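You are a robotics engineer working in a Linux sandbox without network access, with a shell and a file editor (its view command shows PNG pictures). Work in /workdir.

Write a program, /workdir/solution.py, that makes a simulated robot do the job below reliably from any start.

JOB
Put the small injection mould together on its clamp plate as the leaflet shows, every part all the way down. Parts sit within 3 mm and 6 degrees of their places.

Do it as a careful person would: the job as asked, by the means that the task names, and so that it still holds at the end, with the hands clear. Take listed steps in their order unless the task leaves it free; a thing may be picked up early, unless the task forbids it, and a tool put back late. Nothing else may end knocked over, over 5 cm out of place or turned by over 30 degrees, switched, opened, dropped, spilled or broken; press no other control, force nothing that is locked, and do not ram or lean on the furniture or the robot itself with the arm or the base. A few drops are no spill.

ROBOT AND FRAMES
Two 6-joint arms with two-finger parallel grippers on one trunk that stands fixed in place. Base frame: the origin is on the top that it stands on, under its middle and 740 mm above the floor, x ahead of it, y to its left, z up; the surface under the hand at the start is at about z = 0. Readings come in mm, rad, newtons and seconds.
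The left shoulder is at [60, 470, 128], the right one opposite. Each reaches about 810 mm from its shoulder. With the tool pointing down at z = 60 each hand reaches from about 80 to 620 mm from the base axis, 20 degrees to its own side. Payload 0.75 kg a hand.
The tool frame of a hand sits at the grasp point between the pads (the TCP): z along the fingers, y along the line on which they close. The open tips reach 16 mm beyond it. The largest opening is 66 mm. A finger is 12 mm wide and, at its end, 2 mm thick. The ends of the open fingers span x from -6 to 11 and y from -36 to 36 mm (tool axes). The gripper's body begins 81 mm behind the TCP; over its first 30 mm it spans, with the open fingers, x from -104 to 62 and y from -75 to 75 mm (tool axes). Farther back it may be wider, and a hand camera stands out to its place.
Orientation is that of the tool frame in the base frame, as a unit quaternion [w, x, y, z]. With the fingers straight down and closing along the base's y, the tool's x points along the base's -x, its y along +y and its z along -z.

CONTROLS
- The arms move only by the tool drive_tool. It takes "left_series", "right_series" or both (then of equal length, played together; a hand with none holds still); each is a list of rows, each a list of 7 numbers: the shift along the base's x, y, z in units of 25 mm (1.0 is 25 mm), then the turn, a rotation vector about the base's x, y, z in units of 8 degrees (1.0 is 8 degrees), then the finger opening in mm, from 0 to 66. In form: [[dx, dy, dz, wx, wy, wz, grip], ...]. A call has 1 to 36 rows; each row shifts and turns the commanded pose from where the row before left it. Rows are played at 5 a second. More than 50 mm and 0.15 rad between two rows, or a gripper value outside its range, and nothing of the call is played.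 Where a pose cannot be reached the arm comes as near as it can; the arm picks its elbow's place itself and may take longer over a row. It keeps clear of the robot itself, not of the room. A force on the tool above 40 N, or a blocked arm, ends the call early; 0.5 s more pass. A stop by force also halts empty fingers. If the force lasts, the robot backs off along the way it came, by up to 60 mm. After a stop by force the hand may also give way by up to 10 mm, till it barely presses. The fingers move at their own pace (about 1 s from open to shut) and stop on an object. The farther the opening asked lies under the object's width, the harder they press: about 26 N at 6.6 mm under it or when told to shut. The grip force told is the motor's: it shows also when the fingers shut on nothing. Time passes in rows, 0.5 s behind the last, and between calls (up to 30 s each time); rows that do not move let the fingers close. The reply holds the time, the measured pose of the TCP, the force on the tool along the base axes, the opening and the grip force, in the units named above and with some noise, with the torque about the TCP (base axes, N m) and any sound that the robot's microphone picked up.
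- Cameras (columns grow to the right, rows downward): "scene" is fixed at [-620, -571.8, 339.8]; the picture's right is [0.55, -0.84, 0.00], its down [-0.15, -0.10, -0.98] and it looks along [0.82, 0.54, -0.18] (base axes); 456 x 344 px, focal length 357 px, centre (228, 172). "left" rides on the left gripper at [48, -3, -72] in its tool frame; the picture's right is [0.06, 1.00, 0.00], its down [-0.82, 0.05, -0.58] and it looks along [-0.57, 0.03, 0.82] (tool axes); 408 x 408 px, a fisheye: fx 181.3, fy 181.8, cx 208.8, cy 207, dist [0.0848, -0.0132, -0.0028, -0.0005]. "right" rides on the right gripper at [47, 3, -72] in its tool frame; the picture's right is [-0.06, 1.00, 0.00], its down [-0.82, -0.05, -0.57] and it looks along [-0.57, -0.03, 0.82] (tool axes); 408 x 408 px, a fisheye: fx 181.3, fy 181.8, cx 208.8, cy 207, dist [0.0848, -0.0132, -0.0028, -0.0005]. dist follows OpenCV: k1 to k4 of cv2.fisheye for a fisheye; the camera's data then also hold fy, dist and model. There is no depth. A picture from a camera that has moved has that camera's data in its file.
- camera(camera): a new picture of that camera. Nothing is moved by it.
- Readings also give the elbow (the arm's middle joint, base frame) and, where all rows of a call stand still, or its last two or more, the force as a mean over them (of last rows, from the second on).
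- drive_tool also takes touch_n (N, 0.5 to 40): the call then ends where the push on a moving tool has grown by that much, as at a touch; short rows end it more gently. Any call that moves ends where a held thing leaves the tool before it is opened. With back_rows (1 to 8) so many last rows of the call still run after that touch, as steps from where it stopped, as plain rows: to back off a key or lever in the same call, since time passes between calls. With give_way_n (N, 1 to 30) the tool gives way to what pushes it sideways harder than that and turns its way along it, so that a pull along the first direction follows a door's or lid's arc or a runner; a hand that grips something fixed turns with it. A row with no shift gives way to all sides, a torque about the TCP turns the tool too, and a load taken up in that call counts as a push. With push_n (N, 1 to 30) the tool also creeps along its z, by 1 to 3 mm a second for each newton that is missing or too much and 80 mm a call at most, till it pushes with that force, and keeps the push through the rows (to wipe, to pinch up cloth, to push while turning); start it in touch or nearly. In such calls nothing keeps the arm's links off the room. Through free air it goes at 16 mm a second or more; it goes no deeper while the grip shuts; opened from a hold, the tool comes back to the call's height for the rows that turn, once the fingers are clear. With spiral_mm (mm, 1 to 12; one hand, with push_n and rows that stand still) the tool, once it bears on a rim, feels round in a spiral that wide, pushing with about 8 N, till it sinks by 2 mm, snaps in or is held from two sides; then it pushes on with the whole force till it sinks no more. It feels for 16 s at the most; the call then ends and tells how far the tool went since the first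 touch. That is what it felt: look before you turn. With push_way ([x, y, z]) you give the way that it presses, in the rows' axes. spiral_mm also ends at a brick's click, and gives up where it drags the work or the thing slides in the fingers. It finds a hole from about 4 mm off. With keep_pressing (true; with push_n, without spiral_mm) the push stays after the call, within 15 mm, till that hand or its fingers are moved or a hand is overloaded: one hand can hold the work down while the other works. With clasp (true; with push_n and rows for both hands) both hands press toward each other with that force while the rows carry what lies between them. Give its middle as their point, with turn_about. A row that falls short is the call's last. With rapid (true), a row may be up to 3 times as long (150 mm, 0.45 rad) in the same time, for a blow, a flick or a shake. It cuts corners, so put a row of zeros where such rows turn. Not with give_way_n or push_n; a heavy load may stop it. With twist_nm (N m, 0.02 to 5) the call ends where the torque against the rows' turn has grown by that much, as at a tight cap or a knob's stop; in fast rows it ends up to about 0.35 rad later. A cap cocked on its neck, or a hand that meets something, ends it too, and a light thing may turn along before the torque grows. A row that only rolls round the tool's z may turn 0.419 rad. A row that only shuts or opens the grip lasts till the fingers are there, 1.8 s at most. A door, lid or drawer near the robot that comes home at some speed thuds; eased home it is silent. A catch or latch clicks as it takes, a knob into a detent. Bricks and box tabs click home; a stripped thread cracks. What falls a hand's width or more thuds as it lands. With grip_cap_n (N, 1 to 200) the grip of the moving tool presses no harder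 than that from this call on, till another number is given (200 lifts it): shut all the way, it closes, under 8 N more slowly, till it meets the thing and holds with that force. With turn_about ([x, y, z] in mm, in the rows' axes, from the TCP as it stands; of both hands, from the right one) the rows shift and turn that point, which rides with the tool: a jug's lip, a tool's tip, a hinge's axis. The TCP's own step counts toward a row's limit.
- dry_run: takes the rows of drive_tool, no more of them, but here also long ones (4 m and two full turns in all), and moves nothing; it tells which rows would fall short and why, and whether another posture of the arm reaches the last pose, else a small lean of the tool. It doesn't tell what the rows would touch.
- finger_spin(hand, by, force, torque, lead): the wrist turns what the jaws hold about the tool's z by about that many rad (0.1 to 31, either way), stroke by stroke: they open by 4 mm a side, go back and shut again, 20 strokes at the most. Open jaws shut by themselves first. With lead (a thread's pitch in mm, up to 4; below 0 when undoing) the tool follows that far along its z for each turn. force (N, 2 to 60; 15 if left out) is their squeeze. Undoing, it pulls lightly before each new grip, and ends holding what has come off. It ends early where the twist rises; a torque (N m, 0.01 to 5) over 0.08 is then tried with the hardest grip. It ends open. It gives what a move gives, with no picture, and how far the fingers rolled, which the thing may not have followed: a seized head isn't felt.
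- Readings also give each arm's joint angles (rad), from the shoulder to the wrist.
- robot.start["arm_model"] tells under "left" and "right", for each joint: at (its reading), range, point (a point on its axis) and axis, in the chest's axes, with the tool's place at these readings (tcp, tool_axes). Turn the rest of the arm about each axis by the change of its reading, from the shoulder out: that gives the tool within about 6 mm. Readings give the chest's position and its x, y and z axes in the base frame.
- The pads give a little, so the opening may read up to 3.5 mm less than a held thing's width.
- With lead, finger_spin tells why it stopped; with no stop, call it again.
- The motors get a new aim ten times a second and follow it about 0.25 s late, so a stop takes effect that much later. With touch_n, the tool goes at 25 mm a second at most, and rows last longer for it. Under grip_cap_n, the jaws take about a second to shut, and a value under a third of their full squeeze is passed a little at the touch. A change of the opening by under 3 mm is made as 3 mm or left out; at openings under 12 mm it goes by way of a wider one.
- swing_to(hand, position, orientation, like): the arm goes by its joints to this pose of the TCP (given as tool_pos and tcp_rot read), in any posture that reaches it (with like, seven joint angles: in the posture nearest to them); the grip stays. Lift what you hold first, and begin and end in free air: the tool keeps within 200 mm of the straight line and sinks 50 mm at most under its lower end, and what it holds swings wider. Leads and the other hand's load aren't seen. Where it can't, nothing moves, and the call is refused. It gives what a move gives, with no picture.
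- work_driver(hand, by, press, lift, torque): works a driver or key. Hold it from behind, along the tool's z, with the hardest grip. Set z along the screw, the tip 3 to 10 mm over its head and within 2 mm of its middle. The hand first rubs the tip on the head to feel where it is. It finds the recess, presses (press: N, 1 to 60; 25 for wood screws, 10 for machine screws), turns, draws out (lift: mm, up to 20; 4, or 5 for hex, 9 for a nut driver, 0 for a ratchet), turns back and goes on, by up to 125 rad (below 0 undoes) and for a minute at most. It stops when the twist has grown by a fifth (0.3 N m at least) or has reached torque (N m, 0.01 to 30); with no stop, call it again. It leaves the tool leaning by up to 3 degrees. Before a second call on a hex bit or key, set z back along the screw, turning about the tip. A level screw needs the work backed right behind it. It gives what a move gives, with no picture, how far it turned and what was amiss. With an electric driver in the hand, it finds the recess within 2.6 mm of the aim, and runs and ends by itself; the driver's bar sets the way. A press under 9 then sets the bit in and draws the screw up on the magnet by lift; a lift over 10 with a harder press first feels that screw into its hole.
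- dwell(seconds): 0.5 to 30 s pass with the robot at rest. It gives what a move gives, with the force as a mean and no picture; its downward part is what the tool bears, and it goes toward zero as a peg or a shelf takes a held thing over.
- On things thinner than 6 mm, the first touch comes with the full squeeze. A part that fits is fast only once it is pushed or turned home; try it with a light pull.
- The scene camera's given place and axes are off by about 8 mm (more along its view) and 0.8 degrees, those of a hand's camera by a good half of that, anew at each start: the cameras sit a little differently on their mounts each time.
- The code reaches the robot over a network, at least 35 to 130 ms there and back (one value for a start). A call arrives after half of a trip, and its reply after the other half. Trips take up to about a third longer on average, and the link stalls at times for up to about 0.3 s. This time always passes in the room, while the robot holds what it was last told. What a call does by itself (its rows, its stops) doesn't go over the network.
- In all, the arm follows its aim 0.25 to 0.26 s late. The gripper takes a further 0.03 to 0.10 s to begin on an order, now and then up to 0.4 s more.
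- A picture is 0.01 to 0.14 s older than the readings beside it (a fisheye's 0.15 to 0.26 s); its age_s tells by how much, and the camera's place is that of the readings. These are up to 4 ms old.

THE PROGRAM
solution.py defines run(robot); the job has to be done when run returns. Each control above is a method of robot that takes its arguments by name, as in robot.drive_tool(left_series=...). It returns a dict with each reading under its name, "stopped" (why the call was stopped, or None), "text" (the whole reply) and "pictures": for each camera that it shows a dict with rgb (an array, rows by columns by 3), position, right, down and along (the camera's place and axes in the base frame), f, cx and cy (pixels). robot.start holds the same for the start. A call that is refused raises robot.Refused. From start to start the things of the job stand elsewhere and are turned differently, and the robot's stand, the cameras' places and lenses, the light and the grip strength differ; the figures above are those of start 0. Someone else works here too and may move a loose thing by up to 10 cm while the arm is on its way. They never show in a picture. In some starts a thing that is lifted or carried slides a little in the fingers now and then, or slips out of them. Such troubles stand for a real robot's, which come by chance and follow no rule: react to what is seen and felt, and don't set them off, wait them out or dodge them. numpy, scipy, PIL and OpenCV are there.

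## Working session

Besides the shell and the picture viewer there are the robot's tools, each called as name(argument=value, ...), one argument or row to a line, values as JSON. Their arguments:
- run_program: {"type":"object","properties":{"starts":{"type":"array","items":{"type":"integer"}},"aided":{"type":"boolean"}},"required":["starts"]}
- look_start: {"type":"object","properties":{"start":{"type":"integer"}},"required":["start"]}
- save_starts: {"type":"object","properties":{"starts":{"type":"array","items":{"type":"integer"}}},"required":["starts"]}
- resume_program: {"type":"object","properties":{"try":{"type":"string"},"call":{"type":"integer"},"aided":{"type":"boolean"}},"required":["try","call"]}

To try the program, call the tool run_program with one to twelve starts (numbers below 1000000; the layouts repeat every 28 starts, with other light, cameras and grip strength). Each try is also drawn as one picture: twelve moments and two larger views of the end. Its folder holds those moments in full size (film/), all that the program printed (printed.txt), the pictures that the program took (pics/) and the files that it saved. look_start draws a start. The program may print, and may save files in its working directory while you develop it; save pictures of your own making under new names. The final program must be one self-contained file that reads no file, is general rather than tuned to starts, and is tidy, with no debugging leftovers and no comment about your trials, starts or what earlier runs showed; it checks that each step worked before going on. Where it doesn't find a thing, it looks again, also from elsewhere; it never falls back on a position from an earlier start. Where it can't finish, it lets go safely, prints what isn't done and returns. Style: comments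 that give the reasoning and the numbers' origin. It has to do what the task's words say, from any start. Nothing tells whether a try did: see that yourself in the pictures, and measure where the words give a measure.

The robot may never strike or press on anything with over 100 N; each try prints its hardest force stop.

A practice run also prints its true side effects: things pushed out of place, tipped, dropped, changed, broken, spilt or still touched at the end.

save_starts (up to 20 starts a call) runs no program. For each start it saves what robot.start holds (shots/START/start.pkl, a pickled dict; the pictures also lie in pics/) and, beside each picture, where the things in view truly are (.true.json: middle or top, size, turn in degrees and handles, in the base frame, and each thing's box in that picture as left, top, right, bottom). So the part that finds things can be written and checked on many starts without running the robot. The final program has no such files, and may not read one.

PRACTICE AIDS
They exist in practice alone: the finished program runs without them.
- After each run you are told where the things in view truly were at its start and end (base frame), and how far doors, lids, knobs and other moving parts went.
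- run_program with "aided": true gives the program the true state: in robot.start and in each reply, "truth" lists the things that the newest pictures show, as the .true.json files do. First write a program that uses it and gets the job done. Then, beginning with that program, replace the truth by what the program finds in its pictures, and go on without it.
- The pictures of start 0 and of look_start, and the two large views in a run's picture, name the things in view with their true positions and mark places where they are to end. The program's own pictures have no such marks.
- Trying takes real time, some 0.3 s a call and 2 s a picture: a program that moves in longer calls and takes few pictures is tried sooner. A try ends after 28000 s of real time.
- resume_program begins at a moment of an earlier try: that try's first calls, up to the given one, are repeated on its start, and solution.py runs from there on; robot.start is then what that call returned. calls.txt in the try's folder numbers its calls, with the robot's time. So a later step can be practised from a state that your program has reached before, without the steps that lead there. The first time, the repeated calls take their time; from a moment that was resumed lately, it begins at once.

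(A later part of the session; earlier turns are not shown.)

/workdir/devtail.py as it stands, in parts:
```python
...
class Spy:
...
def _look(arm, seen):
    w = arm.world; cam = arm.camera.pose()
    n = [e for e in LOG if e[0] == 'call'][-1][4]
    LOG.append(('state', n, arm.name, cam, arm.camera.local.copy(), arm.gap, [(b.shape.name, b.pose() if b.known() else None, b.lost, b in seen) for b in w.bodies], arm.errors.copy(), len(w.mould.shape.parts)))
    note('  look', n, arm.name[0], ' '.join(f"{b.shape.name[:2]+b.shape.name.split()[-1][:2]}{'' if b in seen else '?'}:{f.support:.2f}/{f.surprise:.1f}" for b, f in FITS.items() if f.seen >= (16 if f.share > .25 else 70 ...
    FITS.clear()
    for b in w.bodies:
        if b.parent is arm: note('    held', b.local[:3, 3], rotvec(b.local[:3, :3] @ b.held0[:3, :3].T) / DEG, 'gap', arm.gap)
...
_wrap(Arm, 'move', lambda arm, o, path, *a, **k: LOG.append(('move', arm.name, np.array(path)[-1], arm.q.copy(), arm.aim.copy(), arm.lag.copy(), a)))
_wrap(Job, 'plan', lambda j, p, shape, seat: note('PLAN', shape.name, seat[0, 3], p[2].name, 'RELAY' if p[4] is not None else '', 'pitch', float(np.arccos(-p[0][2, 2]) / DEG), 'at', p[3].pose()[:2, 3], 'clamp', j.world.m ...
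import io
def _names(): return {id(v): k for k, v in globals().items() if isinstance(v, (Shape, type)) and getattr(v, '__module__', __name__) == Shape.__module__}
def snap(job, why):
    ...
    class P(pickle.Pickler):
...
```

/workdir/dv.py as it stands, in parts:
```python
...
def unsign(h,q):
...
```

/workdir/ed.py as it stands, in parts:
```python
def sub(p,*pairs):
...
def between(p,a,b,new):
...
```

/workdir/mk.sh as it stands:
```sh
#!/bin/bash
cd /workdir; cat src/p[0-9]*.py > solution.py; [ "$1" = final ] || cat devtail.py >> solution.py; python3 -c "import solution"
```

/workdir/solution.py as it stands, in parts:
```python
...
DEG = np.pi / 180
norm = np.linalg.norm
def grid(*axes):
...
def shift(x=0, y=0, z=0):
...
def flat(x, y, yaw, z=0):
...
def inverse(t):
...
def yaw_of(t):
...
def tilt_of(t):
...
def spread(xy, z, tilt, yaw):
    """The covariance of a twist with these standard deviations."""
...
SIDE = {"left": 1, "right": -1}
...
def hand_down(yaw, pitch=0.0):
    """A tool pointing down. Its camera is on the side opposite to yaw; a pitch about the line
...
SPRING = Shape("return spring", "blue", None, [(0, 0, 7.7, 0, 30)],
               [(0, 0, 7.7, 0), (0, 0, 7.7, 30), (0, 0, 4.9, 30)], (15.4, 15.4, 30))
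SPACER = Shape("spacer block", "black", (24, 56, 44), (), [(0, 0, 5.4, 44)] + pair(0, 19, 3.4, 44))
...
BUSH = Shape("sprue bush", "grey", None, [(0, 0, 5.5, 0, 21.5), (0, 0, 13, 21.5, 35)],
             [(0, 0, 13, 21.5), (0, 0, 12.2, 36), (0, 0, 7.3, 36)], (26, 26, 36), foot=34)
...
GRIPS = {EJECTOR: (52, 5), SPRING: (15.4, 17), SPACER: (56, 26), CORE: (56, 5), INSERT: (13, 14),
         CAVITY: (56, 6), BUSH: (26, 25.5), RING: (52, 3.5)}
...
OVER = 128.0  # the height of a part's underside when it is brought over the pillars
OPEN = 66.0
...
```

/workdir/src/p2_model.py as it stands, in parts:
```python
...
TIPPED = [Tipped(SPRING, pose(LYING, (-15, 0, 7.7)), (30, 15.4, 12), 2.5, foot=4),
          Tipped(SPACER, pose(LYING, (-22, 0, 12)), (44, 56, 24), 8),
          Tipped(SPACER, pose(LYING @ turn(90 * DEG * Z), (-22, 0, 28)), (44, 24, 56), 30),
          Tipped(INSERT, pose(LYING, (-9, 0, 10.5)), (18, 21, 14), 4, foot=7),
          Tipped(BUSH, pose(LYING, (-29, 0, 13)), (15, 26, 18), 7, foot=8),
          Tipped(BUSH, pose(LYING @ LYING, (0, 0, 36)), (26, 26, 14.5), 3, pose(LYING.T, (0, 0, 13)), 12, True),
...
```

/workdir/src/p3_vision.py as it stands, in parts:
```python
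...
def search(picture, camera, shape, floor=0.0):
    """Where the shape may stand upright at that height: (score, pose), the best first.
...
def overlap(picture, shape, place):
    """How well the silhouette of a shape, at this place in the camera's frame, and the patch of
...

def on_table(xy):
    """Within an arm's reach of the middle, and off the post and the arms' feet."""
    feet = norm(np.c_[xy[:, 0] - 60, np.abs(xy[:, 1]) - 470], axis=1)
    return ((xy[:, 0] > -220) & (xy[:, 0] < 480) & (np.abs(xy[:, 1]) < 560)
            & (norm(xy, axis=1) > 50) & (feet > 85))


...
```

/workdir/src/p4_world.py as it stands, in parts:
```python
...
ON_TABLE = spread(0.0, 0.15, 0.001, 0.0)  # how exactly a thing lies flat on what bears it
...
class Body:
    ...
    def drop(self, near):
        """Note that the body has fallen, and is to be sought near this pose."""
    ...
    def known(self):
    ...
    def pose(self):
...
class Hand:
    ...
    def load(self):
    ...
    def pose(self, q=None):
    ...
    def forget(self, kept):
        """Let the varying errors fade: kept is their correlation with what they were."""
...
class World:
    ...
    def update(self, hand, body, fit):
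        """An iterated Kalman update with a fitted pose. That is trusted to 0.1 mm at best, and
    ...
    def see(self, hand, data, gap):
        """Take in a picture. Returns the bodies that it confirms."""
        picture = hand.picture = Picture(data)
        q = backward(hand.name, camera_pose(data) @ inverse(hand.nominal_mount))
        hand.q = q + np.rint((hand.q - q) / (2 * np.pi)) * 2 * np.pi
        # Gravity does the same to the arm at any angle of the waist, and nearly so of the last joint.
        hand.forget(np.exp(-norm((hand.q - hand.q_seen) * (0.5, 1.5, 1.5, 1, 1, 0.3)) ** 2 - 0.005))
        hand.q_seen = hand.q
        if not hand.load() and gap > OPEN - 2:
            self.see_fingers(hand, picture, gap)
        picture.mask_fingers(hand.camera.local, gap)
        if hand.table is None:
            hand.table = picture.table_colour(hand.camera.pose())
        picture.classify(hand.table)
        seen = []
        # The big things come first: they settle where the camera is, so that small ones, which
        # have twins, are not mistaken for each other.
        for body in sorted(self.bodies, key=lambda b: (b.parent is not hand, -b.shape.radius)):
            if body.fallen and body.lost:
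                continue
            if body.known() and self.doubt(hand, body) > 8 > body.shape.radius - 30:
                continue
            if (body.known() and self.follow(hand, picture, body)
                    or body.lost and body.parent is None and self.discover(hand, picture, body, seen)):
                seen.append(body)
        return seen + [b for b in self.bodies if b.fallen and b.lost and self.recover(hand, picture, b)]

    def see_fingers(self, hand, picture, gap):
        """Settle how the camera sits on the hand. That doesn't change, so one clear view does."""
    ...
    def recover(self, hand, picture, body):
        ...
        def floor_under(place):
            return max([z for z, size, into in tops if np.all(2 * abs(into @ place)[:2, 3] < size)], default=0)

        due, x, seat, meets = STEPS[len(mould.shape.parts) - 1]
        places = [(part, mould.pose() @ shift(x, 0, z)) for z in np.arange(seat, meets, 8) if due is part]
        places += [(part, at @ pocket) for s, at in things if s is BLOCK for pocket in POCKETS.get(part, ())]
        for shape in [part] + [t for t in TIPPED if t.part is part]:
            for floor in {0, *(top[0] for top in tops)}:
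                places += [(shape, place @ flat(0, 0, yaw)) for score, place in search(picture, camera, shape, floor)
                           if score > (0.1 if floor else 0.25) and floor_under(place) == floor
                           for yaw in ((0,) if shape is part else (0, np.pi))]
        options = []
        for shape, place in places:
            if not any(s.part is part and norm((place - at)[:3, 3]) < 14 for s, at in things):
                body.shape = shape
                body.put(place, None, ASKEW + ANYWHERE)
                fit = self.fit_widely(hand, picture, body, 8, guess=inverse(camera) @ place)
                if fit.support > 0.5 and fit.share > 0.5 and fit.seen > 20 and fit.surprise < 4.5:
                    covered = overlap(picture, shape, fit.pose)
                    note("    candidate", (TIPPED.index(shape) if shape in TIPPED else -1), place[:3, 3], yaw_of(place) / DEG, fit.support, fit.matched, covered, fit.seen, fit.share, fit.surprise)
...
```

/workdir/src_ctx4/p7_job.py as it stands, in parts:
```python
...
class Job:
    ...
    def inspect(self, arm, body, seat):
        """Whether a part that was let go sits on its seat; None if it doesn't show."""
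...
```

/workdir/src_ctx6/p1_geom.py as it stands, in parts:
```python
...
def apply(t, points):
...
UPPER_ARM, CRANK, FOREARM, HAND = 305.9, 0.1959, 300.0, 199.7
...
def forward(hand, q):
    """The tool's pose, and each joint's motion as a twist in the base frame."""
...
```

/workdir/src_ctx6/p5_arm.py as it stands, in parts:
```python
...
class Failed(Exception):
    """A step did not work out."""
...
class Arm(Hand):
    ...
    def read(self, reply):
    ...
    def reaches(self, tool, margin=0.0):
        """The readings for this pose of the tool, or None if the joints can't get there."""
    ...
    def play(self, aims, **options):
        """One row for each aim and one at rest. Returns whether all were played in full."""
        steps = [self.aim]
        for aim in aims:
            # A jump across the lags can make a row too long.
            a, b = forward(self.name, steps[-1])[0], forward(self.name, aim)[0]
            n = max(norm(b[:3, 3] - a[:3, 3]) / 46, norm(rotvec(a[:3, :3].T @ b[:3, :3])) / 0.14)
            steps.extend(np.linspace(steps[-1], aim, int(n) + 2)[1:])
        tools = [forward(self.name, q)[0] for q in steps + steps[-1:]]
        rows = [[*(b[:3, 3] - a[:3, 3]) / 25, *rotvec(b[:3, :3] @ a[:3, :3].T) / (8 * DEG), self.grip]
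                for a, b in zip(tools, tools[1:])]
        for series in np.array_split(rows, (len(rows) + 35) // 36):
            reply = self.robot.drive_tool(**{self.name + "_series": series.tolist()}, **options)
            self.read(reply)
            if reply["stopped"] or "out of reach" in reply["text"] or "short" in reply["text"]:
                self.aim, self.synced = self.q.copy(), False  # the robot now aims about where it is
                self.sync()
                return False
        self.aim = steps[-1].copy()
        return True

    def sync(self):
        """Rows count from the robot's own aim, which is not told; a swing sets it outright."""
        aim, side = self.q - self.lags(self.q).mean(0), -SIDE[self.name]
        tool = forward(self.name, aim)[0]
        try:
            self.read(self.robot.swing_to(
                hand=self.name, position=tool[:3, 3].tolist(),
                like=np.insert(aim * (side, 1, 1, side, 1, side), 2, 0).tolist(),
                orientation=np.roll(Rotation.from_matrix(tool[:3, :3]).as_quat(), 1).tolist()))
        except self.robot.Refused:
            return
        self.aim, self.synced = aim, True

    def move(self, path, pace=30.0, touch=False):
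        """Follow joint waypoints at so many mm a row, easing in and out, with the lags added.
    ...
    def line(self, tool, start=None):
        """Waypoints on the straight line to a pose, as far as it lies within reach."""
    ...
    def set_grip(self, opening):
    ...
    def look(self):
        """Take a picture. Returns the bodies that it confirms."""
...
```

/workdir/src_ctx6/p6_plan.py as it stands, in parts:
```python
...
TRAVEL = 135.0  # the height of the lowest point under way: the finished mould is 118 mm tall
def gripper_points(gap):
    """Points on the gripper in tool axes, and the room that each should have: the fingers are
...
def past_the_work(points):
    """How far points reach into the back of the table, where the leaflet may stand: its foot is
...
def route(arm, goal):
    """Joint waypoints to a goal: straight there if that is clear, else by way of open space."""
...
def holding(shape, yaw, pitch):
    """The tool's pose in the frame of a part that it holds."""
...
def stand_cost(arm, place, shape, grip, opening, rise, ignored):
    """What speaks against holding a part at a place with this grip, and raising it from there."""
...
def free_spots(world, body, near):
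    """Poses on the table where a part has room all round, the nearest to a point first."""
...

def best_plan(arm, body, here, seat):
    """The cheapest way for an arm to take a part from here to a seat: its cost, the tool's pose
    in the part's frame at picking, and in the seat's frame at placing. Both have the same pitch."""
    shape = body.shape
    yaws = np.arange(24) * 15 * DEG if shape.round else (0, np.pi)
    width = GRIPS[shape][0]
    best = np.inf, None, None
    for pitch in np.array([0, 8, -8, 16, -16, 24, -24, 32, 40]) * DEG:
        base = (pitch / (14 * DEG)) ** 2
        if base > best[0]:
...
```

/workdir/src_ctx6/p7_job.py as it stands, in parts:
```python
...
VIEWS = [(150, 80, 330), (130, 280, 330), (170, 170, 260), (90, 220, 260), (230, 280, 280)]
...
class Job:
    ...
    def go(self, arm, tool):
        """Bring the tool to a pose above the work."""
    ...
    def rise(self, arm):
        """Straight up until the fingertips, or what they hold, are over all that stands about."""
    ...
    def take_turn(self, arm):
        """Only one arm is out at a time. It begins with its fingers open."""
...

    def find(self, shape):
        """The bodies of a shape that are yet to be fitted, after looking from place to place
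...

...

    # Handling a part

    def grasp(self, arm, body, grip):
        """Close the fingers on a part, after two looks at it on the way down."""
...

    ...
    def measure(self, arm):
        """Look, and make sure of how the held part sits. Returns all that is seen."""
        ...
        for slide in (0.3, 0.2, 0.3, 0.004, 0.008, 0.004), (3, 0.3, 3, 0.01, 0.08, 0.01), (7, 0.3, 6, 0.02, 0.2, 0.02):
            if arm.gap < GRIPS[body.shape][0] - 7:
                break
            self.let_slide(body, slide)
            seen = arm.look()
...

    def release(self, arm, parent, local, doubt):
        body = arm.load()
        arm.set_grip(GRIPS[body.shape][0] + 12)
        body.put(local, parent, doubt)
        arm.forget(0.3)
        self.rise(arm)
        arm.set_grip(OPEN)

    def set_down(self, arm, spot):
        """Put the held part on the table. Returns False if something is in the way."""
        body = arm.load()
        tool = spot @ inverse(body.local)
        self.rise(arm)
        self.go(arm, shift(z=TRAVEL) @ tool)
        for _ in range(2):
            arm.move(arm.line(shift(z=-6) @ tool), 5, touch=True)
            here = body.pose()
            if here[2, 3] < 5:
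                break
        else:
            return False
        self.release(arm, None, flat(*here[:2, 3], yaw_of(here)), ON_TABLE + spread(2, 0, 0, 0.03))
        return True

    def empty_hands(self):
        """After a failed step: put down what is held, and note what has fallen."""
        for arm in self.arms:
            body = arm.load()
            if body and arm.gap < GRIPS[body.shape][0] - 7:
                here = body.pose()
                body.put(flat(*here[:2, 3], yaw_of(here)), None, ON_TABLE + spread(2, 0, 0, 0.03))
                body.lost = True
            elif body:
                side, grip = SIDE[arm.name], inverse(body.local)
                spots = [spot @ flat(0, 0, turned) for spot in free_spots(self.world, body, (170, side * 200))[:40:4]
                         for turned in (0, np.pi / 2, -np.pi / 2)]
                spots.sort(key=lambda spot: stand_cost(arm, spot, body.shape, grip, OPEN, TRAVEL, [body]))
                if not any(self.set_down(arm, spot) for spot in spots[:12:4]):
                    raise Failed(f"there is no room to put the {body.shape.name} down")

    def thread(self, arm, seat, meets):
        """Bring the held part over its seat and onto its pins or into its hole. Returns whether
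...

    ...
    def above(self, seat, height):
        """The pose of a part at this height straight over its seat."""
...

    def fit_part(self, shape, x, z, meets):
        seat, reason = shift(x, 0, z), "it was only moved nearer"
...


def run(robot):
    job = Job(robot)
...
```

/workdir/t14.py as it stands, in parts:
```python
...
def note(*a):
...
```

View /workdir/v/a.png

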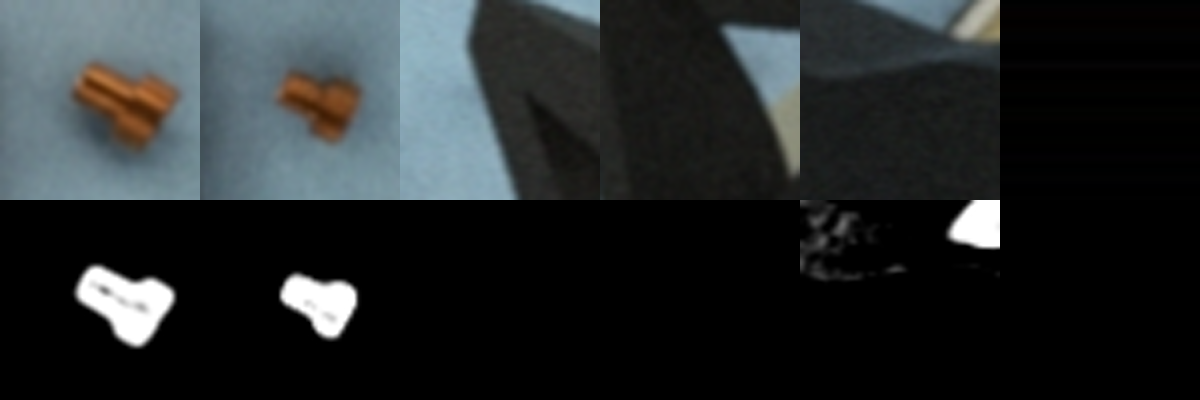

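```bash
cd /workdir && python3 - <<'E'
from ed import *
sub('p3_vision.py',
('''def on_table(xy):''','''def by_silhouette(picture, camera, shape, place):
    """A place from the search, turned and moved until the shape covers its colour best."""
    steps = grid(*[(0, -1, 1)] * 3) * (1, 1, 4 * DEG)
    for moves in grid([0], [0], np.arange(12) * 30 * DEG), 4 * steps, 2 * steps, steps:
        place = max((place @ flat(*m) for m in moves), key=lambda p: overlap(picture, shape, inverse(camera) @ p))
    return place


def on_table(xy):'''))
sub('p4_world.py',('''                places += [(shape, place @ flat(0, 0, yaw)) for score, place in search(picture, camera, shape, floor)
                           if score > (0.1 if floor else 0.25) and floor_under(place) == floor
                           for yaw in ((0,) if shape is part else (0, np.pi))]
''','''                for score, place in search(picture, camera, shape, floor):
                    if score > (0.1 if floor else 0.25) and floor_under(place) == floor:
                        if part.round and not shape.round:
                            place = by_silhouette(picture, camera, shape, place)
                        places += [(shape, place)] + [(shape, place @ flat(0, 0, np.pi))] * (shape is not part)
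'''))
between('p6_plan.py','def best_plan(',None,'''def best_plan(arm, body, here, seats):
    """The cheapest way for an arm to take a part from here to one of some seats: its cost, the
    seat, and the tool's pose in the part's frame at picking and in the seat's frame at placing.
    Both grips have the same pitch, but most parts may arrive turned about their axis."""
    shape, width = body.shape, GRIPS[body.shape][0]
    yaws = np.arange(24) * 15 * DEG if shape.round else np.array([0, np.pi])
    put_yaws = yaws if shape is shape.part else (0, np.pi)
    one_way = not shape.round and shape is not shape.part and shape.part not in (SPRING, SPACER)
    best = np.inf, None, None, None
    for pitch in np.array([0, 8, -8, 16, -16, 24, -24, 32, -32, 40, -40]) * DEG:
        base = (pitch / (14 * DEG)) ** 2
        if base > best[0]:
            break
        takes = np.array([holding(shape, yaw, pitch) for yaw in yaws])
        picks = base + np.array([stand_cost(arm, here, shape, grip, min(OPEN, width + 16), TRAVEL - here[2, 3], [body])
                                 for grip in takes])
        for seat, yaw in itertools.product(seats, put_yaws) if picks.min() < best[0] else ():
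            put = holding(shape, yaw, pitch)
            turned = Rotation.from_matrix((inverse(seat @ put) @ here @ takes)[:, :3, :3]).magnitude()
            costs = (picks + np.where(one_way & (yaws != yaw), np.inf, turned * (0.2 if shape.round else 1.5))
                     + stand_cost(arm, seat, shape, put, min(OPEN, width + 9), OVER - seat[2, 3], [body]))
            if costs.min() < best[0]:
                best = costs.min(), seat, takes[costs.argmin()], put
    return best
''')
sub('p5_arm.py',
('''                self.sync()
                return False
''','''                self.sync()
                self.check_load()
                return False
        self.check_load()
'''),
('''    def sync(self):''','''    def check_load(self):
        """Fingers that have closed well under a held part's width have lost it."""
        body = self.load()
        if body and self.gap < GRIPS[body.shape][0] - 7:
            body.drop(body.pose())
            raise Failed(f"the {body.shape.name} has slipped from the fingers")

    def sync(self):'''),
('''        self.check_load()
        self.aim = steps[-1].copy()
''','''        self.aim = steps[-1].copy()
        self.check_load()
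'''))
between('p7_job.py','    def find(self','    # Handling a part','''    def inspect(self, body):
        """Tell which way up a fallen part lies, by a look from near by and from its side."""
        near, options = body.pose(), []
        for arm, yaw, back in itertools.product(self.arms, (90, -90, 0, 180), (45, 75, 105, 135)):
            # The part stays on the camera's axis, between the fingers. Plates show only from aside.
            grip = pose(hand_down(yaw * DEG), Z * body.shape.height) @ shift(*-back * arm.nominal_mount[:3, 2])
            if body.shape.radius < 40 or abs(yaw) == 90 and back > 100:
                cost = stand_cost(arm, near, body.shape, grip, OPEN, max(0, TRAVEL - near[2, 3] - back), [])
                options.append((cost + back / 20 + (arm not in self.busy), arm, near @ grip))
        cost, arm, tool = min(options, key=lambda option: option[0])
        if cost < 30:
            self.take_turn(arm)
            self.go(arm, shift(z=max(0, TRAVEL + 16 - tool[2, 3])) @ tool)
            arm.move(arm.line(tool), 20)
            body.lost = True
            arm.look()

    def find(self, part):
        """The bodies of a kind that are yet to be fitted, after looking from place to place until
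        there is one. One that has fallen comes first: it may lie in the others' way."""
        bodies = [b for b in self.world.bodies if b.shape.part is part]
        bodies = [b for b in bodies if b.fallen] or bodies
        views = [(arm, x, SIDE[arm.name] * y, z) for arm in self.arms for x, y, z in VIEWS]
        last = next((b.pose() for b in bodies if b.known()), np.eye(4))
        views.sort(key=lambda view: norm(last[:2, 3] - view[1:3]))
        if bodies[0].fallen:
            views.insert(0, (self.busy[0], *last[:2, 3], 240))
        for k, view in enumerate([None] + views + views):
            if k == len(views) + 1 and part is not self.world.mould.shape:
                bodies[0].drop(last)  # something may have knocked it over
            try:
                if view:
                    self.view(*view)
                for body in bodies:
                    if body.fallen and not body.lost:
                        self.inspect(body)
            except Failed:
                continue
            found = [b for b in bodies if b.known() and not b.lost and not (b.parent and b.parent.lost)]
            if found:
                return found
        raise Failed(f"no {part.name} is to be seen")

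    def plan(self, part, seat):
        """Choose the arm, the part, the grips for taking and for putting, and a spot on the table
        if it can't go straight to its seat: it has to be righted, or no arm gets it there in one go."""
        self.find(self.world.mould.shape)
        bodies, seat = self.find(part), self.world.mould.pose() @ seat
        first = bodies[0]
        spots = free_spots(self.world, first, (seat[:2, 3] + first.pose()[:2, 3]) / 2)[:12:3]

        def goals(body, spots):
            if body.shape is part:
                return [seat]
            return [spot @ flat(0, 0, k * 30 * DEG) @ body.shape.righted for spot in spots for k in range(12)]

        options = []
        for body, arm in itertools.product(bodies, self.arms):
            cost, goal, take, put = best_plan(arm, body, body.pose(), goals(body, spots))
            options.append((cost, arm, body, take, put, None if goal is seat else goal))
        if min(option[0] for option in options) > 30:
            for spot in [spot @ flat(0, 0, k * 60 * DEG) for spot in spots for k in range(1 if first.shape.round else 3)]:
                onward = min(best_plan(arm, first, spot, goals(first, [spot]))[0] for arm in self.arms)
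                for arm in self.arms:
                    cost, _, take, put = best_plan(arm, first, first.pose(), [spot])
                    options.append((cost + onward + 15, arm, first, take, put, spot))
        cost, *plan = min(options, key=lambda option: option[0] + (option[1] not in self.busy))
        note("cost", cost, [round(o[0], 1) for o in options[:4]])
        if cost > 300:
            raise Failed(f"there is no way to carry the {part.name}")
        return plan

''')
between('p7_job.py','    def release(self','    def thread(','''    def release(self, arm, parent, local, doubt):
        body = arm.load()
        arm.set_grip(GRIPS[body.shape][0] + 12)
        body.put(local, parent, doubt)
        arm.forget(0.3)
        if abs(arm.pose()[2, 1]) > 0.5:
            # The part leans on the lower finger, which would lift it again.
            arm.move(arm.line(arm.pose() @ shift(z=-30)), 5)
        self.rise(arm)
        arm.set_grip(OPEN)

    def set_down(self, arm, spot):
        """Put the held part on the table. Returns False if something is in the way."""
        body = arm.load()
        self.rise(arm)
        self.go(arm, shift(z=TRAVEL) @ spot @ inverse(body.local))
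        for _ in range(2):
            arm.move(arm.line(shift(z=-6) @ spot @ inverse(body.local)), 5, touch=True)
            here = body.pose()
            if here[2, 3] < spot[2, 3] + 5:
                break
        else:
            return False
        self.release(arm, None, flat(*here[:2, 3], yaw_of(here)), ON_TABLE + spread(2, 0, 0, 0.03))
        if body.shape is not body.shape.part or body.shape is BUSH:
            body.drop(here)  # it may have come to lie otherwise than meant
        return True

    def empty_hands(self):
        """After a failed step: put down what is held."""
        for arm in self.arms:
            body = arm.load()
            if body:
                side, grip = SIDE[arm.name], inverse(body.local)
                spots = [spot @ flat(0, 0, turned) for spot in free_spots(self.world, body, (170, side * 200))[:40:4]
                         for turned in (0, np.pi / 2, -np.pi / 2)]
                spots.sort(key=lambda spot: stand_cost(arm, spot, body.shape, grip, OPEN, TRAVEL, [body]))
                if not any(self.set_down(arm, spot) for spot in spots[:12:4]):
                    raise Failed(f"there is no room to put the {body.shape.name} down")

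''')
sub('p7_job.py',
('''            if arm.gap < GRIPS[body.shape][0] - 7:
                break
''',''),
('''                return seen
        raise Failed(f"the {body.shape.name} doesn't show in the hand")''','''                return seen
            arm.set_grip(0)  # the opening tells whether it is there at all
        raise Failed(f"the {body.shape.name} doesn't show in the hand")'''))
between('p7_job.py','    def fit_part(','def run(','''    def fit_part(self, part, x, z, meets):
        seat, reason = shift(x, 0, z), "it was only moved about"
        for _ in range(12):
            arm, body, take, put, spot = self.plan(part, seat)
            try:
                self.grasp(arm, body, take)
                self.rise(arm)
                self.measure(arm)
                if spot is None:
                    return self.place(arm, put, seat, meets)
                self.set_down(arm, spot @ flat(0, 0, yaw_of(put @ body.local)))
            except Failed as failure:
                reason = failure
                note("FAILED", failure)
            self.empty_hands()
        raise Failed(reason)


''')
s=open('devtail.py').read()
s=s.replace("p[2].name, 'RELAY' if p[4] is not None else '', 'pitch', float(np.arccos(-p[0][2, 2]) / DEG), 'at', p[3].pose()[:2, 3],","p[0].name, 'RELAY' if p[4] is not None else '', 'pitch', float(np.arccos(-p[2][2, 2]) / DEG), 'at', p[1].pose()[:3, 3], 'posture', TIPPED.index(p[1].shape) if p[1].shape in TIPPED else -1, 'to', p[4] if p[4] is None else (p[4][:3, 3], round(float(tilt_of(p[4]) / DEG))),")
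s=s.replace("[(b.shape.name, b.pose() if b.known() else None,","[(b.shape.name, b.pose() @ getattr(b.shape, 'rest', np.eye(4)) if b.known() else None,")
s=s.replace("def _names(): return {id(v): k for k, v in globals().items() if","globals().update({f'_T{i}': t for i, t in enumerate(TIPPED)})\ndef _names(): return {id(v): k for k, v in globals().items() if").replace("(Shape, type))","(Shape, Tipped, type))")
open('devtail.py','w').write(s)
E
cat > dropx.py <<'E'

# forced drops: DROPS maps a start's signature to {step: share of the way}
def let_fall(arm, path, part):
    n = max(2, int(len(path) * part)); old = arm.robot; body = arm.load()
    class R:
        Refused = old.Refused
        def __getattr__(s, k): return getattr(old, k)
        def drive_tool(s, **kw):
            rows = kw[arm.name + '_series']
            for r in rows[max(0, len(rows) - 4):]: r[6] = min(66, arm.gap + 12)
            return old.drive_tool(**kw)
    arm.robot = R(); arm.move(path[:n], 25); arm.robot = old
    note('DROP', body.shape.name, part, body.pose()[:3, 3])
    arm.set_grip(0)
_thread = Job.thread; DONE = set()
def thread(self, arm, seat, meets):
    k = len(self.world.mould.shape.parts) - 1
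    if k not in DONE and k in WHICH:
        DONE.add(k); rng = np.random.default_rng(k + int(arm.robot.start['left_tool_pos'][0] * 10))
        let_fall(arm, route(arm, arm.reaches(self.above(seat, OVER) @ inverse(arm.load().local), -0.04)), rng.uniform(*SHARE))
    return _thread(self, arm, seat, meets)
Job.thread = thread
E
f(){ python3 t14.py "$@" -v | cut -c1-110 | tail -4; }; f 024_start107 insert 117 132; ./mk.sh; cat dropx.py >> solution.py; echo "WHICH, SHARE = range(11), (0.1, 0.6)" >> solution.py
```

```text
    candidate 3 [ 72.6  188.33   0.  ] 177.11 0.63 0.81 0.72138697 37 0.86 0.87
    candidate 3 [208.61  75.51   0.  ] 158.75 0.78 0.85 0.7802352 46 1.00 0.77
    candidate 3 [208.61  75.51   0.  ] -21.25 0.59 0.83 0.52529085 48 1.00 1.06
107 132 core insert posture -1 err [ 3. -0. -1.] tilt 3 0 top dir -25 sup 0.92 1s
```

run_program(
  starts=[100,102],
  aided=true,
)

```text
start 100: the program ran to its end; ended at 1947 s after 867 calls; force stops 0; side effects: md riser1 was dropped, not set down; md ejector was dropped, not set down; md cavity was dropped, not set down; md sprue was dropped, not set down; md core was dropped, not set down; picture: runs/025_start100/film.png
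truly, at the start (base frame, mm): mould clamp plate middle [128.0, 112.0, 54.0], turned -87.0 degrees; spacer block middle [3.0, 174.0, 22.0], turned -79.0 degrees; spacer block middle [42.0, 309.0, 22.0], turned -78.0 degrees; ejector pin plate middle [119.0, 291.0, 39.0], turned -95.0 degrees; return spring middle [57.0, -128.0, 31.0], turned -95.0 degrees; return spring middle [53.0, -166.0, 31.0], turned -95.0 degrees; core plate middle [204.0, 326.0, 10.0], turned -90.0 degrees; core insert middle [118.0, -32.0, 12.0], turned -96.0 degrees; core insert middle [0.0, -97.0, 12.0], turned -93.0 degrees; cavity plate middle [217.0, -91.0, 11.0], turned -129.0 degrees; sprue bush middle [50.0, -208.0, 30.0], turned -95.0 degrees; locating ring middle [127.0, -248.0, 6.0], turned -71.0 degrees; mould leaflet middle [460.0, 155.0, 133.0], turned -95.0 degrees; brass bush middle [554.0, -491.0, 15.0], turned 0.0 degrees; brass bush middle [554.0, -411.0, 15.0], turned 0.0 degrees; brass bush middle [606.0, -412.0, 15.0], turned 0.0 degrees
truly, at the end (base frame, mm): mould clamp plate middle [127.0, 118.0, 54.0], turned -87.0 degrees; spacer block middle [124.0, 179.0, 38.0], turned 93.0 degrees; spacer block middle [130.0, 55.0, 38.0], turned -87.0 degrees; ejector pin plate middle [127.0, 118.0, 55.0], turned 93.0 degrees; core plate middle [127.0, 118.0, 70.0], turned -87.0 degrees; cavity plate middle [127.0, 118.0, 91.0], turned -87.0 degrees; sprue bush middle [138.0, -1.0, 13.0], turned 166.0 degrees; locating ring middle [127.0, -248.0, 6.0], turned -71.0 degrees; parts block middle [52.0, -174.0, 13.0], turned -96.0 degrees; mould leaflet middle [480.0, 149.0, 133.0], turned -90.0 degrees
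Not done: sprue bush, locating ring (no sprue bush is to be seen).
Traceback (most recent call last):
  File "solution.py", line 1857, in run
    try: _run(Spy(robot))
         ~~~~^^^^^^^^^^^^
  File "solution.py", line 1788, in run
    job.park(arm)
    ~~~~~~~~^^^^^
  File "solution.py", line 1445, in park
    self.rise(arm)
    ~~~~~~~~~^^^^^
  File "solution.py", line 1441, in rise
    raise Failed("the arm was stopped on its way up")
<run_path>.Failed: the arm was stopped on its way up

start 102: the program ran to its end; ended at 187 s after 85 calls; force stops 0; side effects: none; picture: runs/025_start102/film.png
truly, at the start (base frame, mm): mould clamp plate middle [156.0, 4.0, 54.0], turned -69.0 degrees; spacer block middle [17.0, 81.0, 22.0], turned -100.0 degrees; spacer block middle [34.0, 221.0, 22.0], turned -94.0 degrees; ejector pin plate middle [124.0, 225.0, 39.0], turned -82.0 degrees; return spring middle [9.0, -234.0, 31.0], turned -101.0 degrees; return spring middle [2.0, -271.0, 31.0], turned -101.0 degrees; core plate middle [247.0, 224.0, 10.0], turned -67.0 degrees; core insert middle [168.0, -139.0, 12.0], turned -96.0 degrees; core insert middle [-13.0, -179.0, 12.0], turned -81.0 degrees; cavity plate middle [243.0, -324.0, 11.0], turned -90.0 degrees; sprue bush middle [-6.0, -312.0, 30.0], turned -101.0 degrees; locating ring middle [96.0, -312.0, 6.0], turned -101.0 degrees; mould leaflet middle [469.0, -4.0, 133.0], turned -100.0 degrees; parts bin middle [630.0, 490.0, 60.0], turned -89.0 degrees
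truly, at the end (base frame, mm): mould clamp plate middle [156.0, 4.0, 54.0], turned -69.0 degrees; spacer block middle [17.0, 81.0, 22.0], turned -100.0 degrees; spacer block middle [34.0, 221.0, 22.0], turned -94.0 degrees; ejector pin plate middle [133.0, 266.0, 47.0], turned 92.0 degrees; return spring middle [9.0, -234.0, 31.0], turned -101.0 degrees; return spring middle [2.0, -271.0, 31.0], turned -101.0 degrees; core plate middle [247.0, 224.0, 10.0], turned -67.0 degrees; core insert middle [168.0, -139.0, 12.0], turned -96.0 degrees; core insert middle [-13.0, -179.0, 12.0], turned -81.0 degrees; cavity plate middle [243.0, -324.0, 11.0], turned -90.0 degrees; sprue bush middle [-6.0, -312.0, 30.0], turned -101.0 degrees; locating ring middle [96.0, -312.0, 6.0], turned -101.0 degrees; parts block middle [1.0, -275.0, 13.0], turned -101.0 degrees; brass bush middle [606.0, -512.0, 15.0], turned 0.0 degrees
Not done: ejector pin plate, return spring, return spring, spacer block, spacer block, core plate, core insert, core insert, cavity plate, sprue bush, locating ring (no ejector pin plate is to be seen).
```

```bash
cd /workdir && cat > dr.py <<'E'
"""story of the recoveries"""
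import sys,re,glob,pickle,numpy as np
for run in sorted(sum([glob.glob(f'runs/{p}*') for p in sys.argv[1:]],[])):
    print('==',run);L=pickle.load(open(run+'/log.pkl','rb'));word='';n=0;last=None;pend=False;looks=0
    for e in L:
        if e[0]=='call':
            n=e[4]
            if e[1]=='camera':
                looks+=1
                if pend:
                    ts=[(list(map(int,t['centre'])),t['tilt']) for t in e[3].get('truth',[]) if word in t['name'] and 'brass' not in t['name']]
                    if ts: print('      truth',*ts);pend=False
        if e[0]!='note': continue
        t=e[1];w=t.split()
        if t.startswith('PLAN'):
            word=' '.join(w[1:3]);t=re.sub(r'\.\d+','',t.split('clamp [')[0]).replace('array','').replace('to None','').replace('RELAY ','');t=re.sub(' +',' ',t)
            if 'posture -1' not in t or 'to (' in t or looks>1: print(n,f'[{looks} looks]',t[5:],cost)
            pend=pend or 'to (' in t and False;looks=0
        elif t.startswith('cost'): cost='c%.0f'%float(w[1])
        elif t.startswith('DROP'): print(n,re.sub(r'\.\d+','',t));pend=True;looks=0
        elif t.startswith(('FAILED','ODD','REFUSED')) and 'slipped' not in t: print(n,'  ',t[:150]);looks=0
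        elif t.startswith(('pick','verify')): looks=-1 if t[0]=='p' else 0
E
python3 dr.py 025 | cut -c1-170 | head -70
```

```text
== runs/025_start100
13 [4 looks] ejector pin plate 0 left pitch 0 at [112 292 -0. ] posture -1  c32
25    ODD 25 None ['heard: thud']
25 DROP ejector pin plate 0 [116 216 147]
      truth ([112, 248, 39], 0)
32 [2 looks] ejector pin plate 0 left pitch 24 at [108 248 -0 ] posture -1 to (([240., 100., 0.]), 0)  c25
92    ODD 92 None ['heard: thud']
92 DROP return spring 0 [  75 -104  144]
      truth ([62, -120, 41], 0) ([54, -166, 31], 0)
100 [2 looks] return spring 38 left pitch 16 at [ 62 -120 24] posture -1  c2
145    ODD 145 None ['heard: thud']
145 DROP return spring 0 [  65 -125  147]
      truth ([127, 149, 45], 0) ([152, -187, 7], 90)
152 [2 looks] return spring -38 right pitch 32 at [ 156 -185 -1 ] posture 0 to (([233, 64, 15. ]), 90)  c21
176 [2 looks] return spring -38 left pitch 0 at [233. 61 -2] posture -1  c0
217    ODD 217 None ['heard: thud']
217 DROP spacer block 0 [ 48 168 130]
      truth ([2, 231, 12], 90) ([41, 309, 22], 0)
224 [2 looks] spacer block 62 left pitch 32 at [ -0 230 -0] posture 1 to (([ 10, 194, 22. ]), 90)  c11
246 [2 looks] spacer block 62 left pitch 0 at [ -1 197 -0] posture -1  c2
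279    FAILED the spacer block is not where it was
293    ODD 293 None ['heard: thud']
293 DROP spacer block 0 [105 197 151]
      truth ([125, 173, 38], 180) ([140, 270, 12], 90)
300 [2 looks] spacer block -62 left pitch 8 at [138 271 -1] posture 1 to (([ 0., 180., 0.]), 0)  c45
323 [2 looks] spacer block -62 left pitch 32 at [ 1 179 -0] posture 1 to (([ 10, 165, 22. ]), 90)  c10
346 [2 looks] spacer block -62 left pitch 0 at [ -1 156 -0] posture -1  c2
387    ODD 387 None ['heard: thud']
387 DROP core plate 0 [192 231 142]
      truth ([201, 278, 10], 0)
394 [2 looks] core plate 0 left pitch 8 at [195 280 1] posture -1  c1
435    ODD 435 None ['heard: thud']
435 DROP core insert 0 [125  14 143]
      truth ([217, 132, 9], 106) ([0, -97, 12], 0)
444 [3 looks] core insert 20 left pitch 8 at [218 133 -0] posture 3 to (([240., 120., 0.]), 0)  c48
467 [2 looks] core insert 20 left pitch 8 at [240 120 0] posture 3 to (([240., 160., 0.]), 0)  c33
489 [2 looks] core insert 20 left pitch 40 at [241 158 -1 ] posture 3 to (([216, 170, 9. ]), 90)  c23
512 [2 looks] core insert 20 left pitch 0 at [223 180 -0] posture -1  c0
561    ODD 561 None ['heard: thud']
561 DROP core insert 0 [ 190 -233  167]
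574 [4 looks] core insert -20 right pitch 40 at [ 311 -168 3] posture 3 to (([187, -12, 9. ]), 90)  c35
598 [1 looks] core insert -20 left pitch 32 at [177 -12 -2] posture 3 to (([220., 40., 0.]), 0)  c58
621 [2 looks] core insert -20 left pitch 40 at [224 38 -1 ] posture 3 to (([209, 62, 9. ]), 90)  c19
644 [2 looks] core insert -20 left pitch 0 at [220 60 0] posture -1  c0
      truth ([126, 138, 82], 0) ([128, 98, 82], 0)
692    ODD 692 None ['heard: thud']
692 DROP cavity plate 0 [198  -4 150]
      truth ([199, -32, 11], 0)
699 [2 looks] cavity plate 0 left pitch 0 at [201 -30 0] posture -1  c1
748 DROP sprue bush 0 [  59 -134  167]
      truth ([140, -2, 13], 90)
763 [5 looks] sprue bush 0 right pitch 32 at [139 -2 -1] posture 5 to (([140., -40., 13.]), 90)  c8
776    ODD 776 None ["right hand out of reach, approached as far as the arm can: row 3 (row 3: the arm would meet the robot's body; short by 4.0 mm and 0.035
776    REFUSED 776 swing_to it found no way there; nothing moved
777    ODD 777 None ["right hand out of reach, approached as far as the arm can: row 1 (row 1: the arm would meet the robot's body; short by 22.0 mm and 0.12
777    REFUSED 777 swing_to it found no way there; nothing moved
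778    ODD 778 None ["right hand out of reach, approached as far as the arm can: row 1 (row 1: the arm would meet the robot's body; short by 23.0 mm and 0.12
778    REFUSED 778 swing_to it found no way there; nothing moved
779    ODD 779 None ["right hand out of reach, approached as far as the arm can: row 1 (row 1: the arm would meet the robot's body; short by 12.0 mm and 0.10
779    REFUSED 779 swing_to it found no way there; nothing moved
780    ODD 780 None ["right hand out of reach, approached as far as the arm can: row 1 (row 1: the arm would meet the robot's body; short by 12.0 mm and 0.10
780    REFUSED 780 swing_to it found no way there; nothing moved
781    ODD 781 None ["right hand out of reach, approached as far as the arm can: row 1 (row 1: the arm would meet the robot's body; short by 13.0 mm and 0.10
781    REFUSED 781 swing_to it found no way there; nothing moved
782    ODD 782 None ["right hand out of reach, approached as far as the arm can: row 1 (row 1: the arm would meet the robot's body; short by 13.0 mm and 0.10
782    REFUSED 782 swing_to it found no way there; nothing moved
783    ODD 783 None ["right hand out of reach, approached as far as the arm can: row 1 (row 1: the arm would meet the robot's body; short by 12.0 mm and 0.10
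783    REFUSED 783 swing_to it found no way there; nothing moved
784    ODD 784 None ["right hand out of reach, approached as far as the arm can: row 1 (row 1: the arm would meet the robot's body; short by 12.0 mm and 0.10
784    REFUSED 784 swing_to it found no way there; nothing moved
```

```bash
cd /workdir && python3 - <<'E'
from dv import *
L=pickle.load(open('runs/025_start100/log.pkl','rb'));prev=None
for e in L:
    if e[0]=='call' and e[1]=='camera':
        t=[t['centre'] for t in e[3]['truth'] if 'leaflet' in t['name']]
        if t and t!=prev: print(e[4],t,lastn);prev=t
        if t: lastn=e[4]
    if e[0]=='start': lastn=0
    if e[0]=='call' and e[1]!='camera' and 770<=e[4]<=778:
        r=e[3];q=unsign('right',r['right_joint angles']);T=forward('right',q)[0];print(e[4],T[:3,3],'z',T[:3,2],'x',T[:3,0],'wrist',T[:3,3]-HAND*T[:3,2],r['right_finger_gap'])
        if e[4]==776: print([l for l in r['text'].split('\n') if 'reach' in l])
E
awk '/DROP sprue/{f=1} f' runs/025_start100/notes.txt | grep -E "candidate|look" | head -24 | cut -c1-120; python3 ov.py 025_start100 755 759 763 -b 104,104,304,304 -s 2.2 -n
```

```text
6 [[460.0, 155.0, 133.0]] 0
677 [[480.0, 149.0, 133.0]] 529
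770 [121.61 -15.29  49.44] z [-0.03  0.45 -0.89] x [-0.8  -0.54 -0.24] wrist [ 127.52 -104.73  227.89] 41.4
771 [125.47 -16.05  50.19] z [ 0.08  0.42 -0.9 ] x [ 0.43 -0.83 -0.35] wrist [109.46 -99.72 230.81] 41.4
772 [127.27  -8.38  54.11] z [ 0.19  0.47 -0.86] x [0.95 0.13 0.28] wrist [  89.11 -101.32  226.7 ] 41.4
773 [125.25  -7.88  48.17] z [ 0.26  0.49 -0.83] x [0.3  0.78 0.55] wrist [  72.69 -105.54  214.24] 41.4
774 [131.94  -0.72  49.64] z [ 0.57  0.28 -0.77] x [0.69 0.35 0.64] wrist [ 17.25 -57.24 203.04] 41.4
775 [142.55  -8.98  43.33] z [ 0.56  0.21 -0.8 ] x [0.73 0.32 0.6 ] wrist [ 30.57 -51.46 203.13] 41.4
776 [136.78  -4.97  45.52] z [ 0.56  0.24 -0.79] x [0.72 0.33 0.61] wrist [ 24.73 -52.07 203.97] 41.4
["right hand out of reach, approached as far as the arm can: row 3 (row 3: the arm would meet the robot's body; short by 4.0 mm and 0.035 rad)"]
777 [136.78  -4.97  45.52] z [ 0.56  0.24 -0.79] x [0.72 0.33 0.61] wrist [ 24.73 -52.07 203.97] 41.4
778 [136.78  -4.97  45.52] z [ 0.56  0.24 -0.79] x [0.72 0.33 0.61] wrist [ 24.73 -52.07 203.97] 41.4
    candidate 4 [35.41 33.34  0.  ] -80.41 0.57 0.65 0.44145796 34 1.00 0.66
  look 752 r pabl:0.99/2.7 lori:0.95/5.2 spbu?:0.36/0.8
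    candidate -1 [125.94 118.71  88.42] 93.70 0.73 0.44 0.03109712 36 1.00 0.83
    candidate -1 [125.96 118.73  96.42] 93.70 0.73 0.53 0.029123127 40 1.00 1.90
    candidate -1 [136.22  -7.52   0.  ] 0.00 0.83 0.87 0.29842642 38 1.00 1.12
    candidate 4 [139.48   8.94   0.  ] -17.13 0.64 0.70 0.33907893 46 1.00 0.52
    candidate 5 [144.51   5.27   0.  ] 0.00 0.82 0.87 0.41428217 30 1.00 0.61
    candidate 5 [144.51   5.27   0.  ] -180.00 0.74 0.79 0.4249582 29 1.00 0.53
    candidate 5 [98.13 28.75 16.  ] -180.00 0.56 0.61 0.46817747 31 1.00 0.68
    candidate 5 [  65.53 -221.87   26.  ] 0.00 0.54 0.61 0.48490837 23 1.00 0.18
  look 754 r pabl:0.81/2.7 lori:0.85/2.4 spbu:0.47/0.5
    candidate 5 [141.07  -1.89   0.  ] 0.00 0.57 0.62 0.49524945 68 1.00 2.15
    candidate 5 [141.07  -1.89   0.  ] -180.00 0.62 0.64 0.5512659 64 1.00 2.81
  look 757 r spbu?:0.47/2.5
    candidate -1 [142.7   -5.39   0.  ] 0.00 0.72 0.72 0.4800991 25 1.00 0.63
    candidate 4 [141.45  -0.72   0.  ] 8.14 0.61 0.75 0.32448855 52 1.00 0.33
    candidate 4 [141.45  -0.72   0.  ] -171.86 0.52 0.63 0.34982863 51 1.00 0.60
    candidate 4 [139.41  -9.81   0.  ] -96.64 0.70 0.89 0.5713623 44 1.00 1.85
    candidate 4 [386.99 -41.54   0.  ] 168.44 0.62 0.66 0.46514845 35 1.00 0.28
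    candidate 4 [386.99 -41.54   0.  ] -11.56 0.59 0.71 0.3584204 41 1.00 0.29
    candidate 4 [164.03  38.25  16.  ] 7.25 0.53 0.70 0.5358531 47 0.92 1.07
    candidate 5 [141.84  -1.54   0.  ] 0.00 0.79 0.86 0.50790703 29 1.00 0.60
    candidate 5 [141.84  -1.54   0.  ] -180.00 0.72 0.77 0.5536328 26 1.00 0.50
  look 760 r clpl:0.97/0.9 pabl:0.73/4.0 lori:0.99/1.1 spbu:0.37/0.3Traceback (most recent call last):
  File "/workdir/ov.py", line 17, in <module>
    n=int(x);_,_,h,cam,mount,gap,bodies,_,npart=S[n];M=SH['clamp plate']=Mould();M.parts+=[(s,np.array([x0,0,z0])) for s,x0,z0,_ in STEPS[:npart-1]]
                                                ~^^^
KeyError: 755
```

View /workdir/v/a.png

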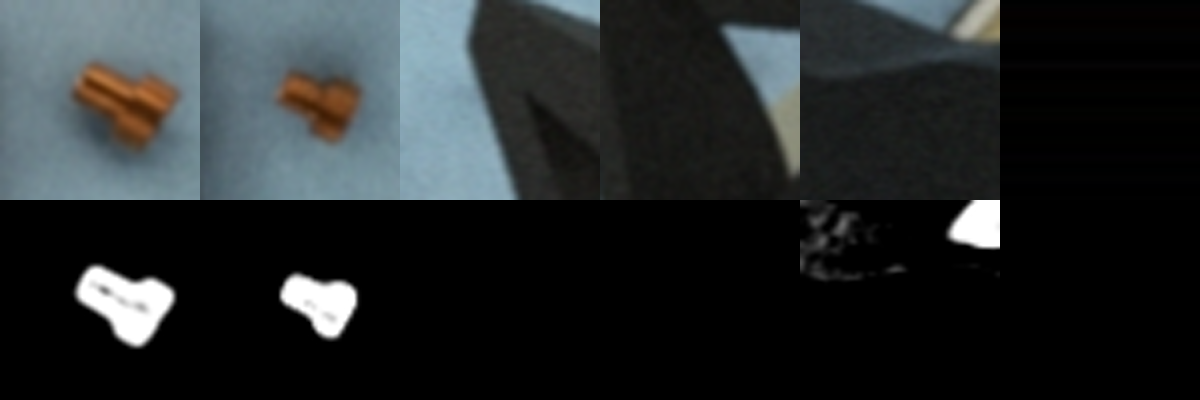

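```bash
cd /workdir && python3 - <<'E'
from dv import *
L=pickle.load(open('runs/025_start100/log.pkl','rb'))
for e in L:
    if e[0]=='call' and e[1]=='drive_tool' and 529<=e[4]<=677:
        r=e[3];h='left' if 'left_series' in e[2] else 'right';q=unsign(h,r[h+'_joint angles']);T=forward(h,q)[0];P=apply(T,gripper_points(40)[0]);w=T[:3,3]-HAND*T[:3,2]
        if max(P[:,0].max(),w[0])>370 and w[1]>-60: print(e[4],h,T[:3,3].round(),'wrist',w.round(),P[P[:,0].argmax()].round(),r[h+'_force'],round(past_the_work(P)))
print([t for e in L if e[0]=='call' and e[4]==6 for t in e[3]['truth'] if 'leaf' in t['name']])
E
python3 ov.py 025_start100 754 757 760 -b 104,104,304,304 -s 2.2 -n
```

```text
548 left [255. 477. 291.] wrist [250. 476. 490.] [379. 499. 375.] [3.0, -1.6, 0.0] 0
578 right [ 318. -167.  115.] wrist [330. -32. 262.] [415.  -1. 158.] [-4.9, -6.9, -1.6] 65
612 left [224.  38. 157.] wrist [301. 116. 324.] [371.  88. 246.] [4.1, -6.1, -0.8] 0
613 left [224.  36.  20.] wrist [302. 116. 186.] [372.  87. 107.] [1.6, 0.7, 8.9] 41
614 left [223.  38.  18.] wrist [301. 117. 185.] [371.  88. 106.] [-1.5, 6.8, 13.3] 41
615 left [223.  37. 148.] wrist [301. 117. 314.] [371.  88. 234.] [-1.6, 0.9, -2.9] 0
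616 left [223.  37. 148.] wrist [301. 117. 314.] [371.  89. 234.] [-1.3, 0.0, -4.2] 0
623 left [230.  40. 151.] wrist [319. 131. 305.] [404. 121. 197.] [3.8, -5.5, 0.6] 3
625 left [229.  39.  62.] wrist [319. 131. 214.] [404. 119. 106.] [-0.2, -0.9, 2.5] 65
627 left [229.  39.  31.] wrist [319. 131. 183.] [404. 118.  75.] [1.1, -1.5, 2.3] 87
628 left [228.  41.  22.] wrist [320. 130. 175.] [403. 119.  66.] [-1.0, 1.2, 1.5] 92
629 left [230.  39.  22.] wrist [320. 130. 175.] [404. 119.  67.] [-1.7, 1.3, 0.1] 94
630 left [229.  41.  14.] wrist [320. 130. 168.] [404. 120.  59.] [-0.7, 0.3, 1.9] 98
631 left [229.  40.  14.] wrist [320. 130. 168.] [404. 120.  59.] [-1.2, 1.5, 1.0] 98
632 left [230.  39. 151.] wrist [320. 130. 305.] [405. 119. 197.] [-0.6, -0.5, -2.8] 3
635 left [222.  52. 154.] wrist [366.  15. 288.] [386.  92. 213.] [-7.6, 9.3, -2.0] 0
636 left [222.  53.  16.] wrist [365.  15. 150.] [386.  91.  75.] [-1.6, 5.1, 11.0] 63
637 left [221.  50.  15.] wrist [365.  15. 149.] [385.  91.  73.] [2.4, -4.4, 12.9] 64
638 left [221.  49. 144.] wrist [364.  15. 279.] [384.  91. 202.] [-1.3, 1.1, -2.7] 0
639 left [220.  48. 146.] wrist [364.  16. 280.] [384.  91. 203.] [1.2, -3.1, -2.0] 0
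[{'name': 'mould leaflet', 'centre': [460.0, 155.0, 133.0], 'size': [420.0, 193.0, 265.0], 'yaw': -95.0, 'tilt': 0, 'foot_top_z': [0.0, 265.0]}]
```

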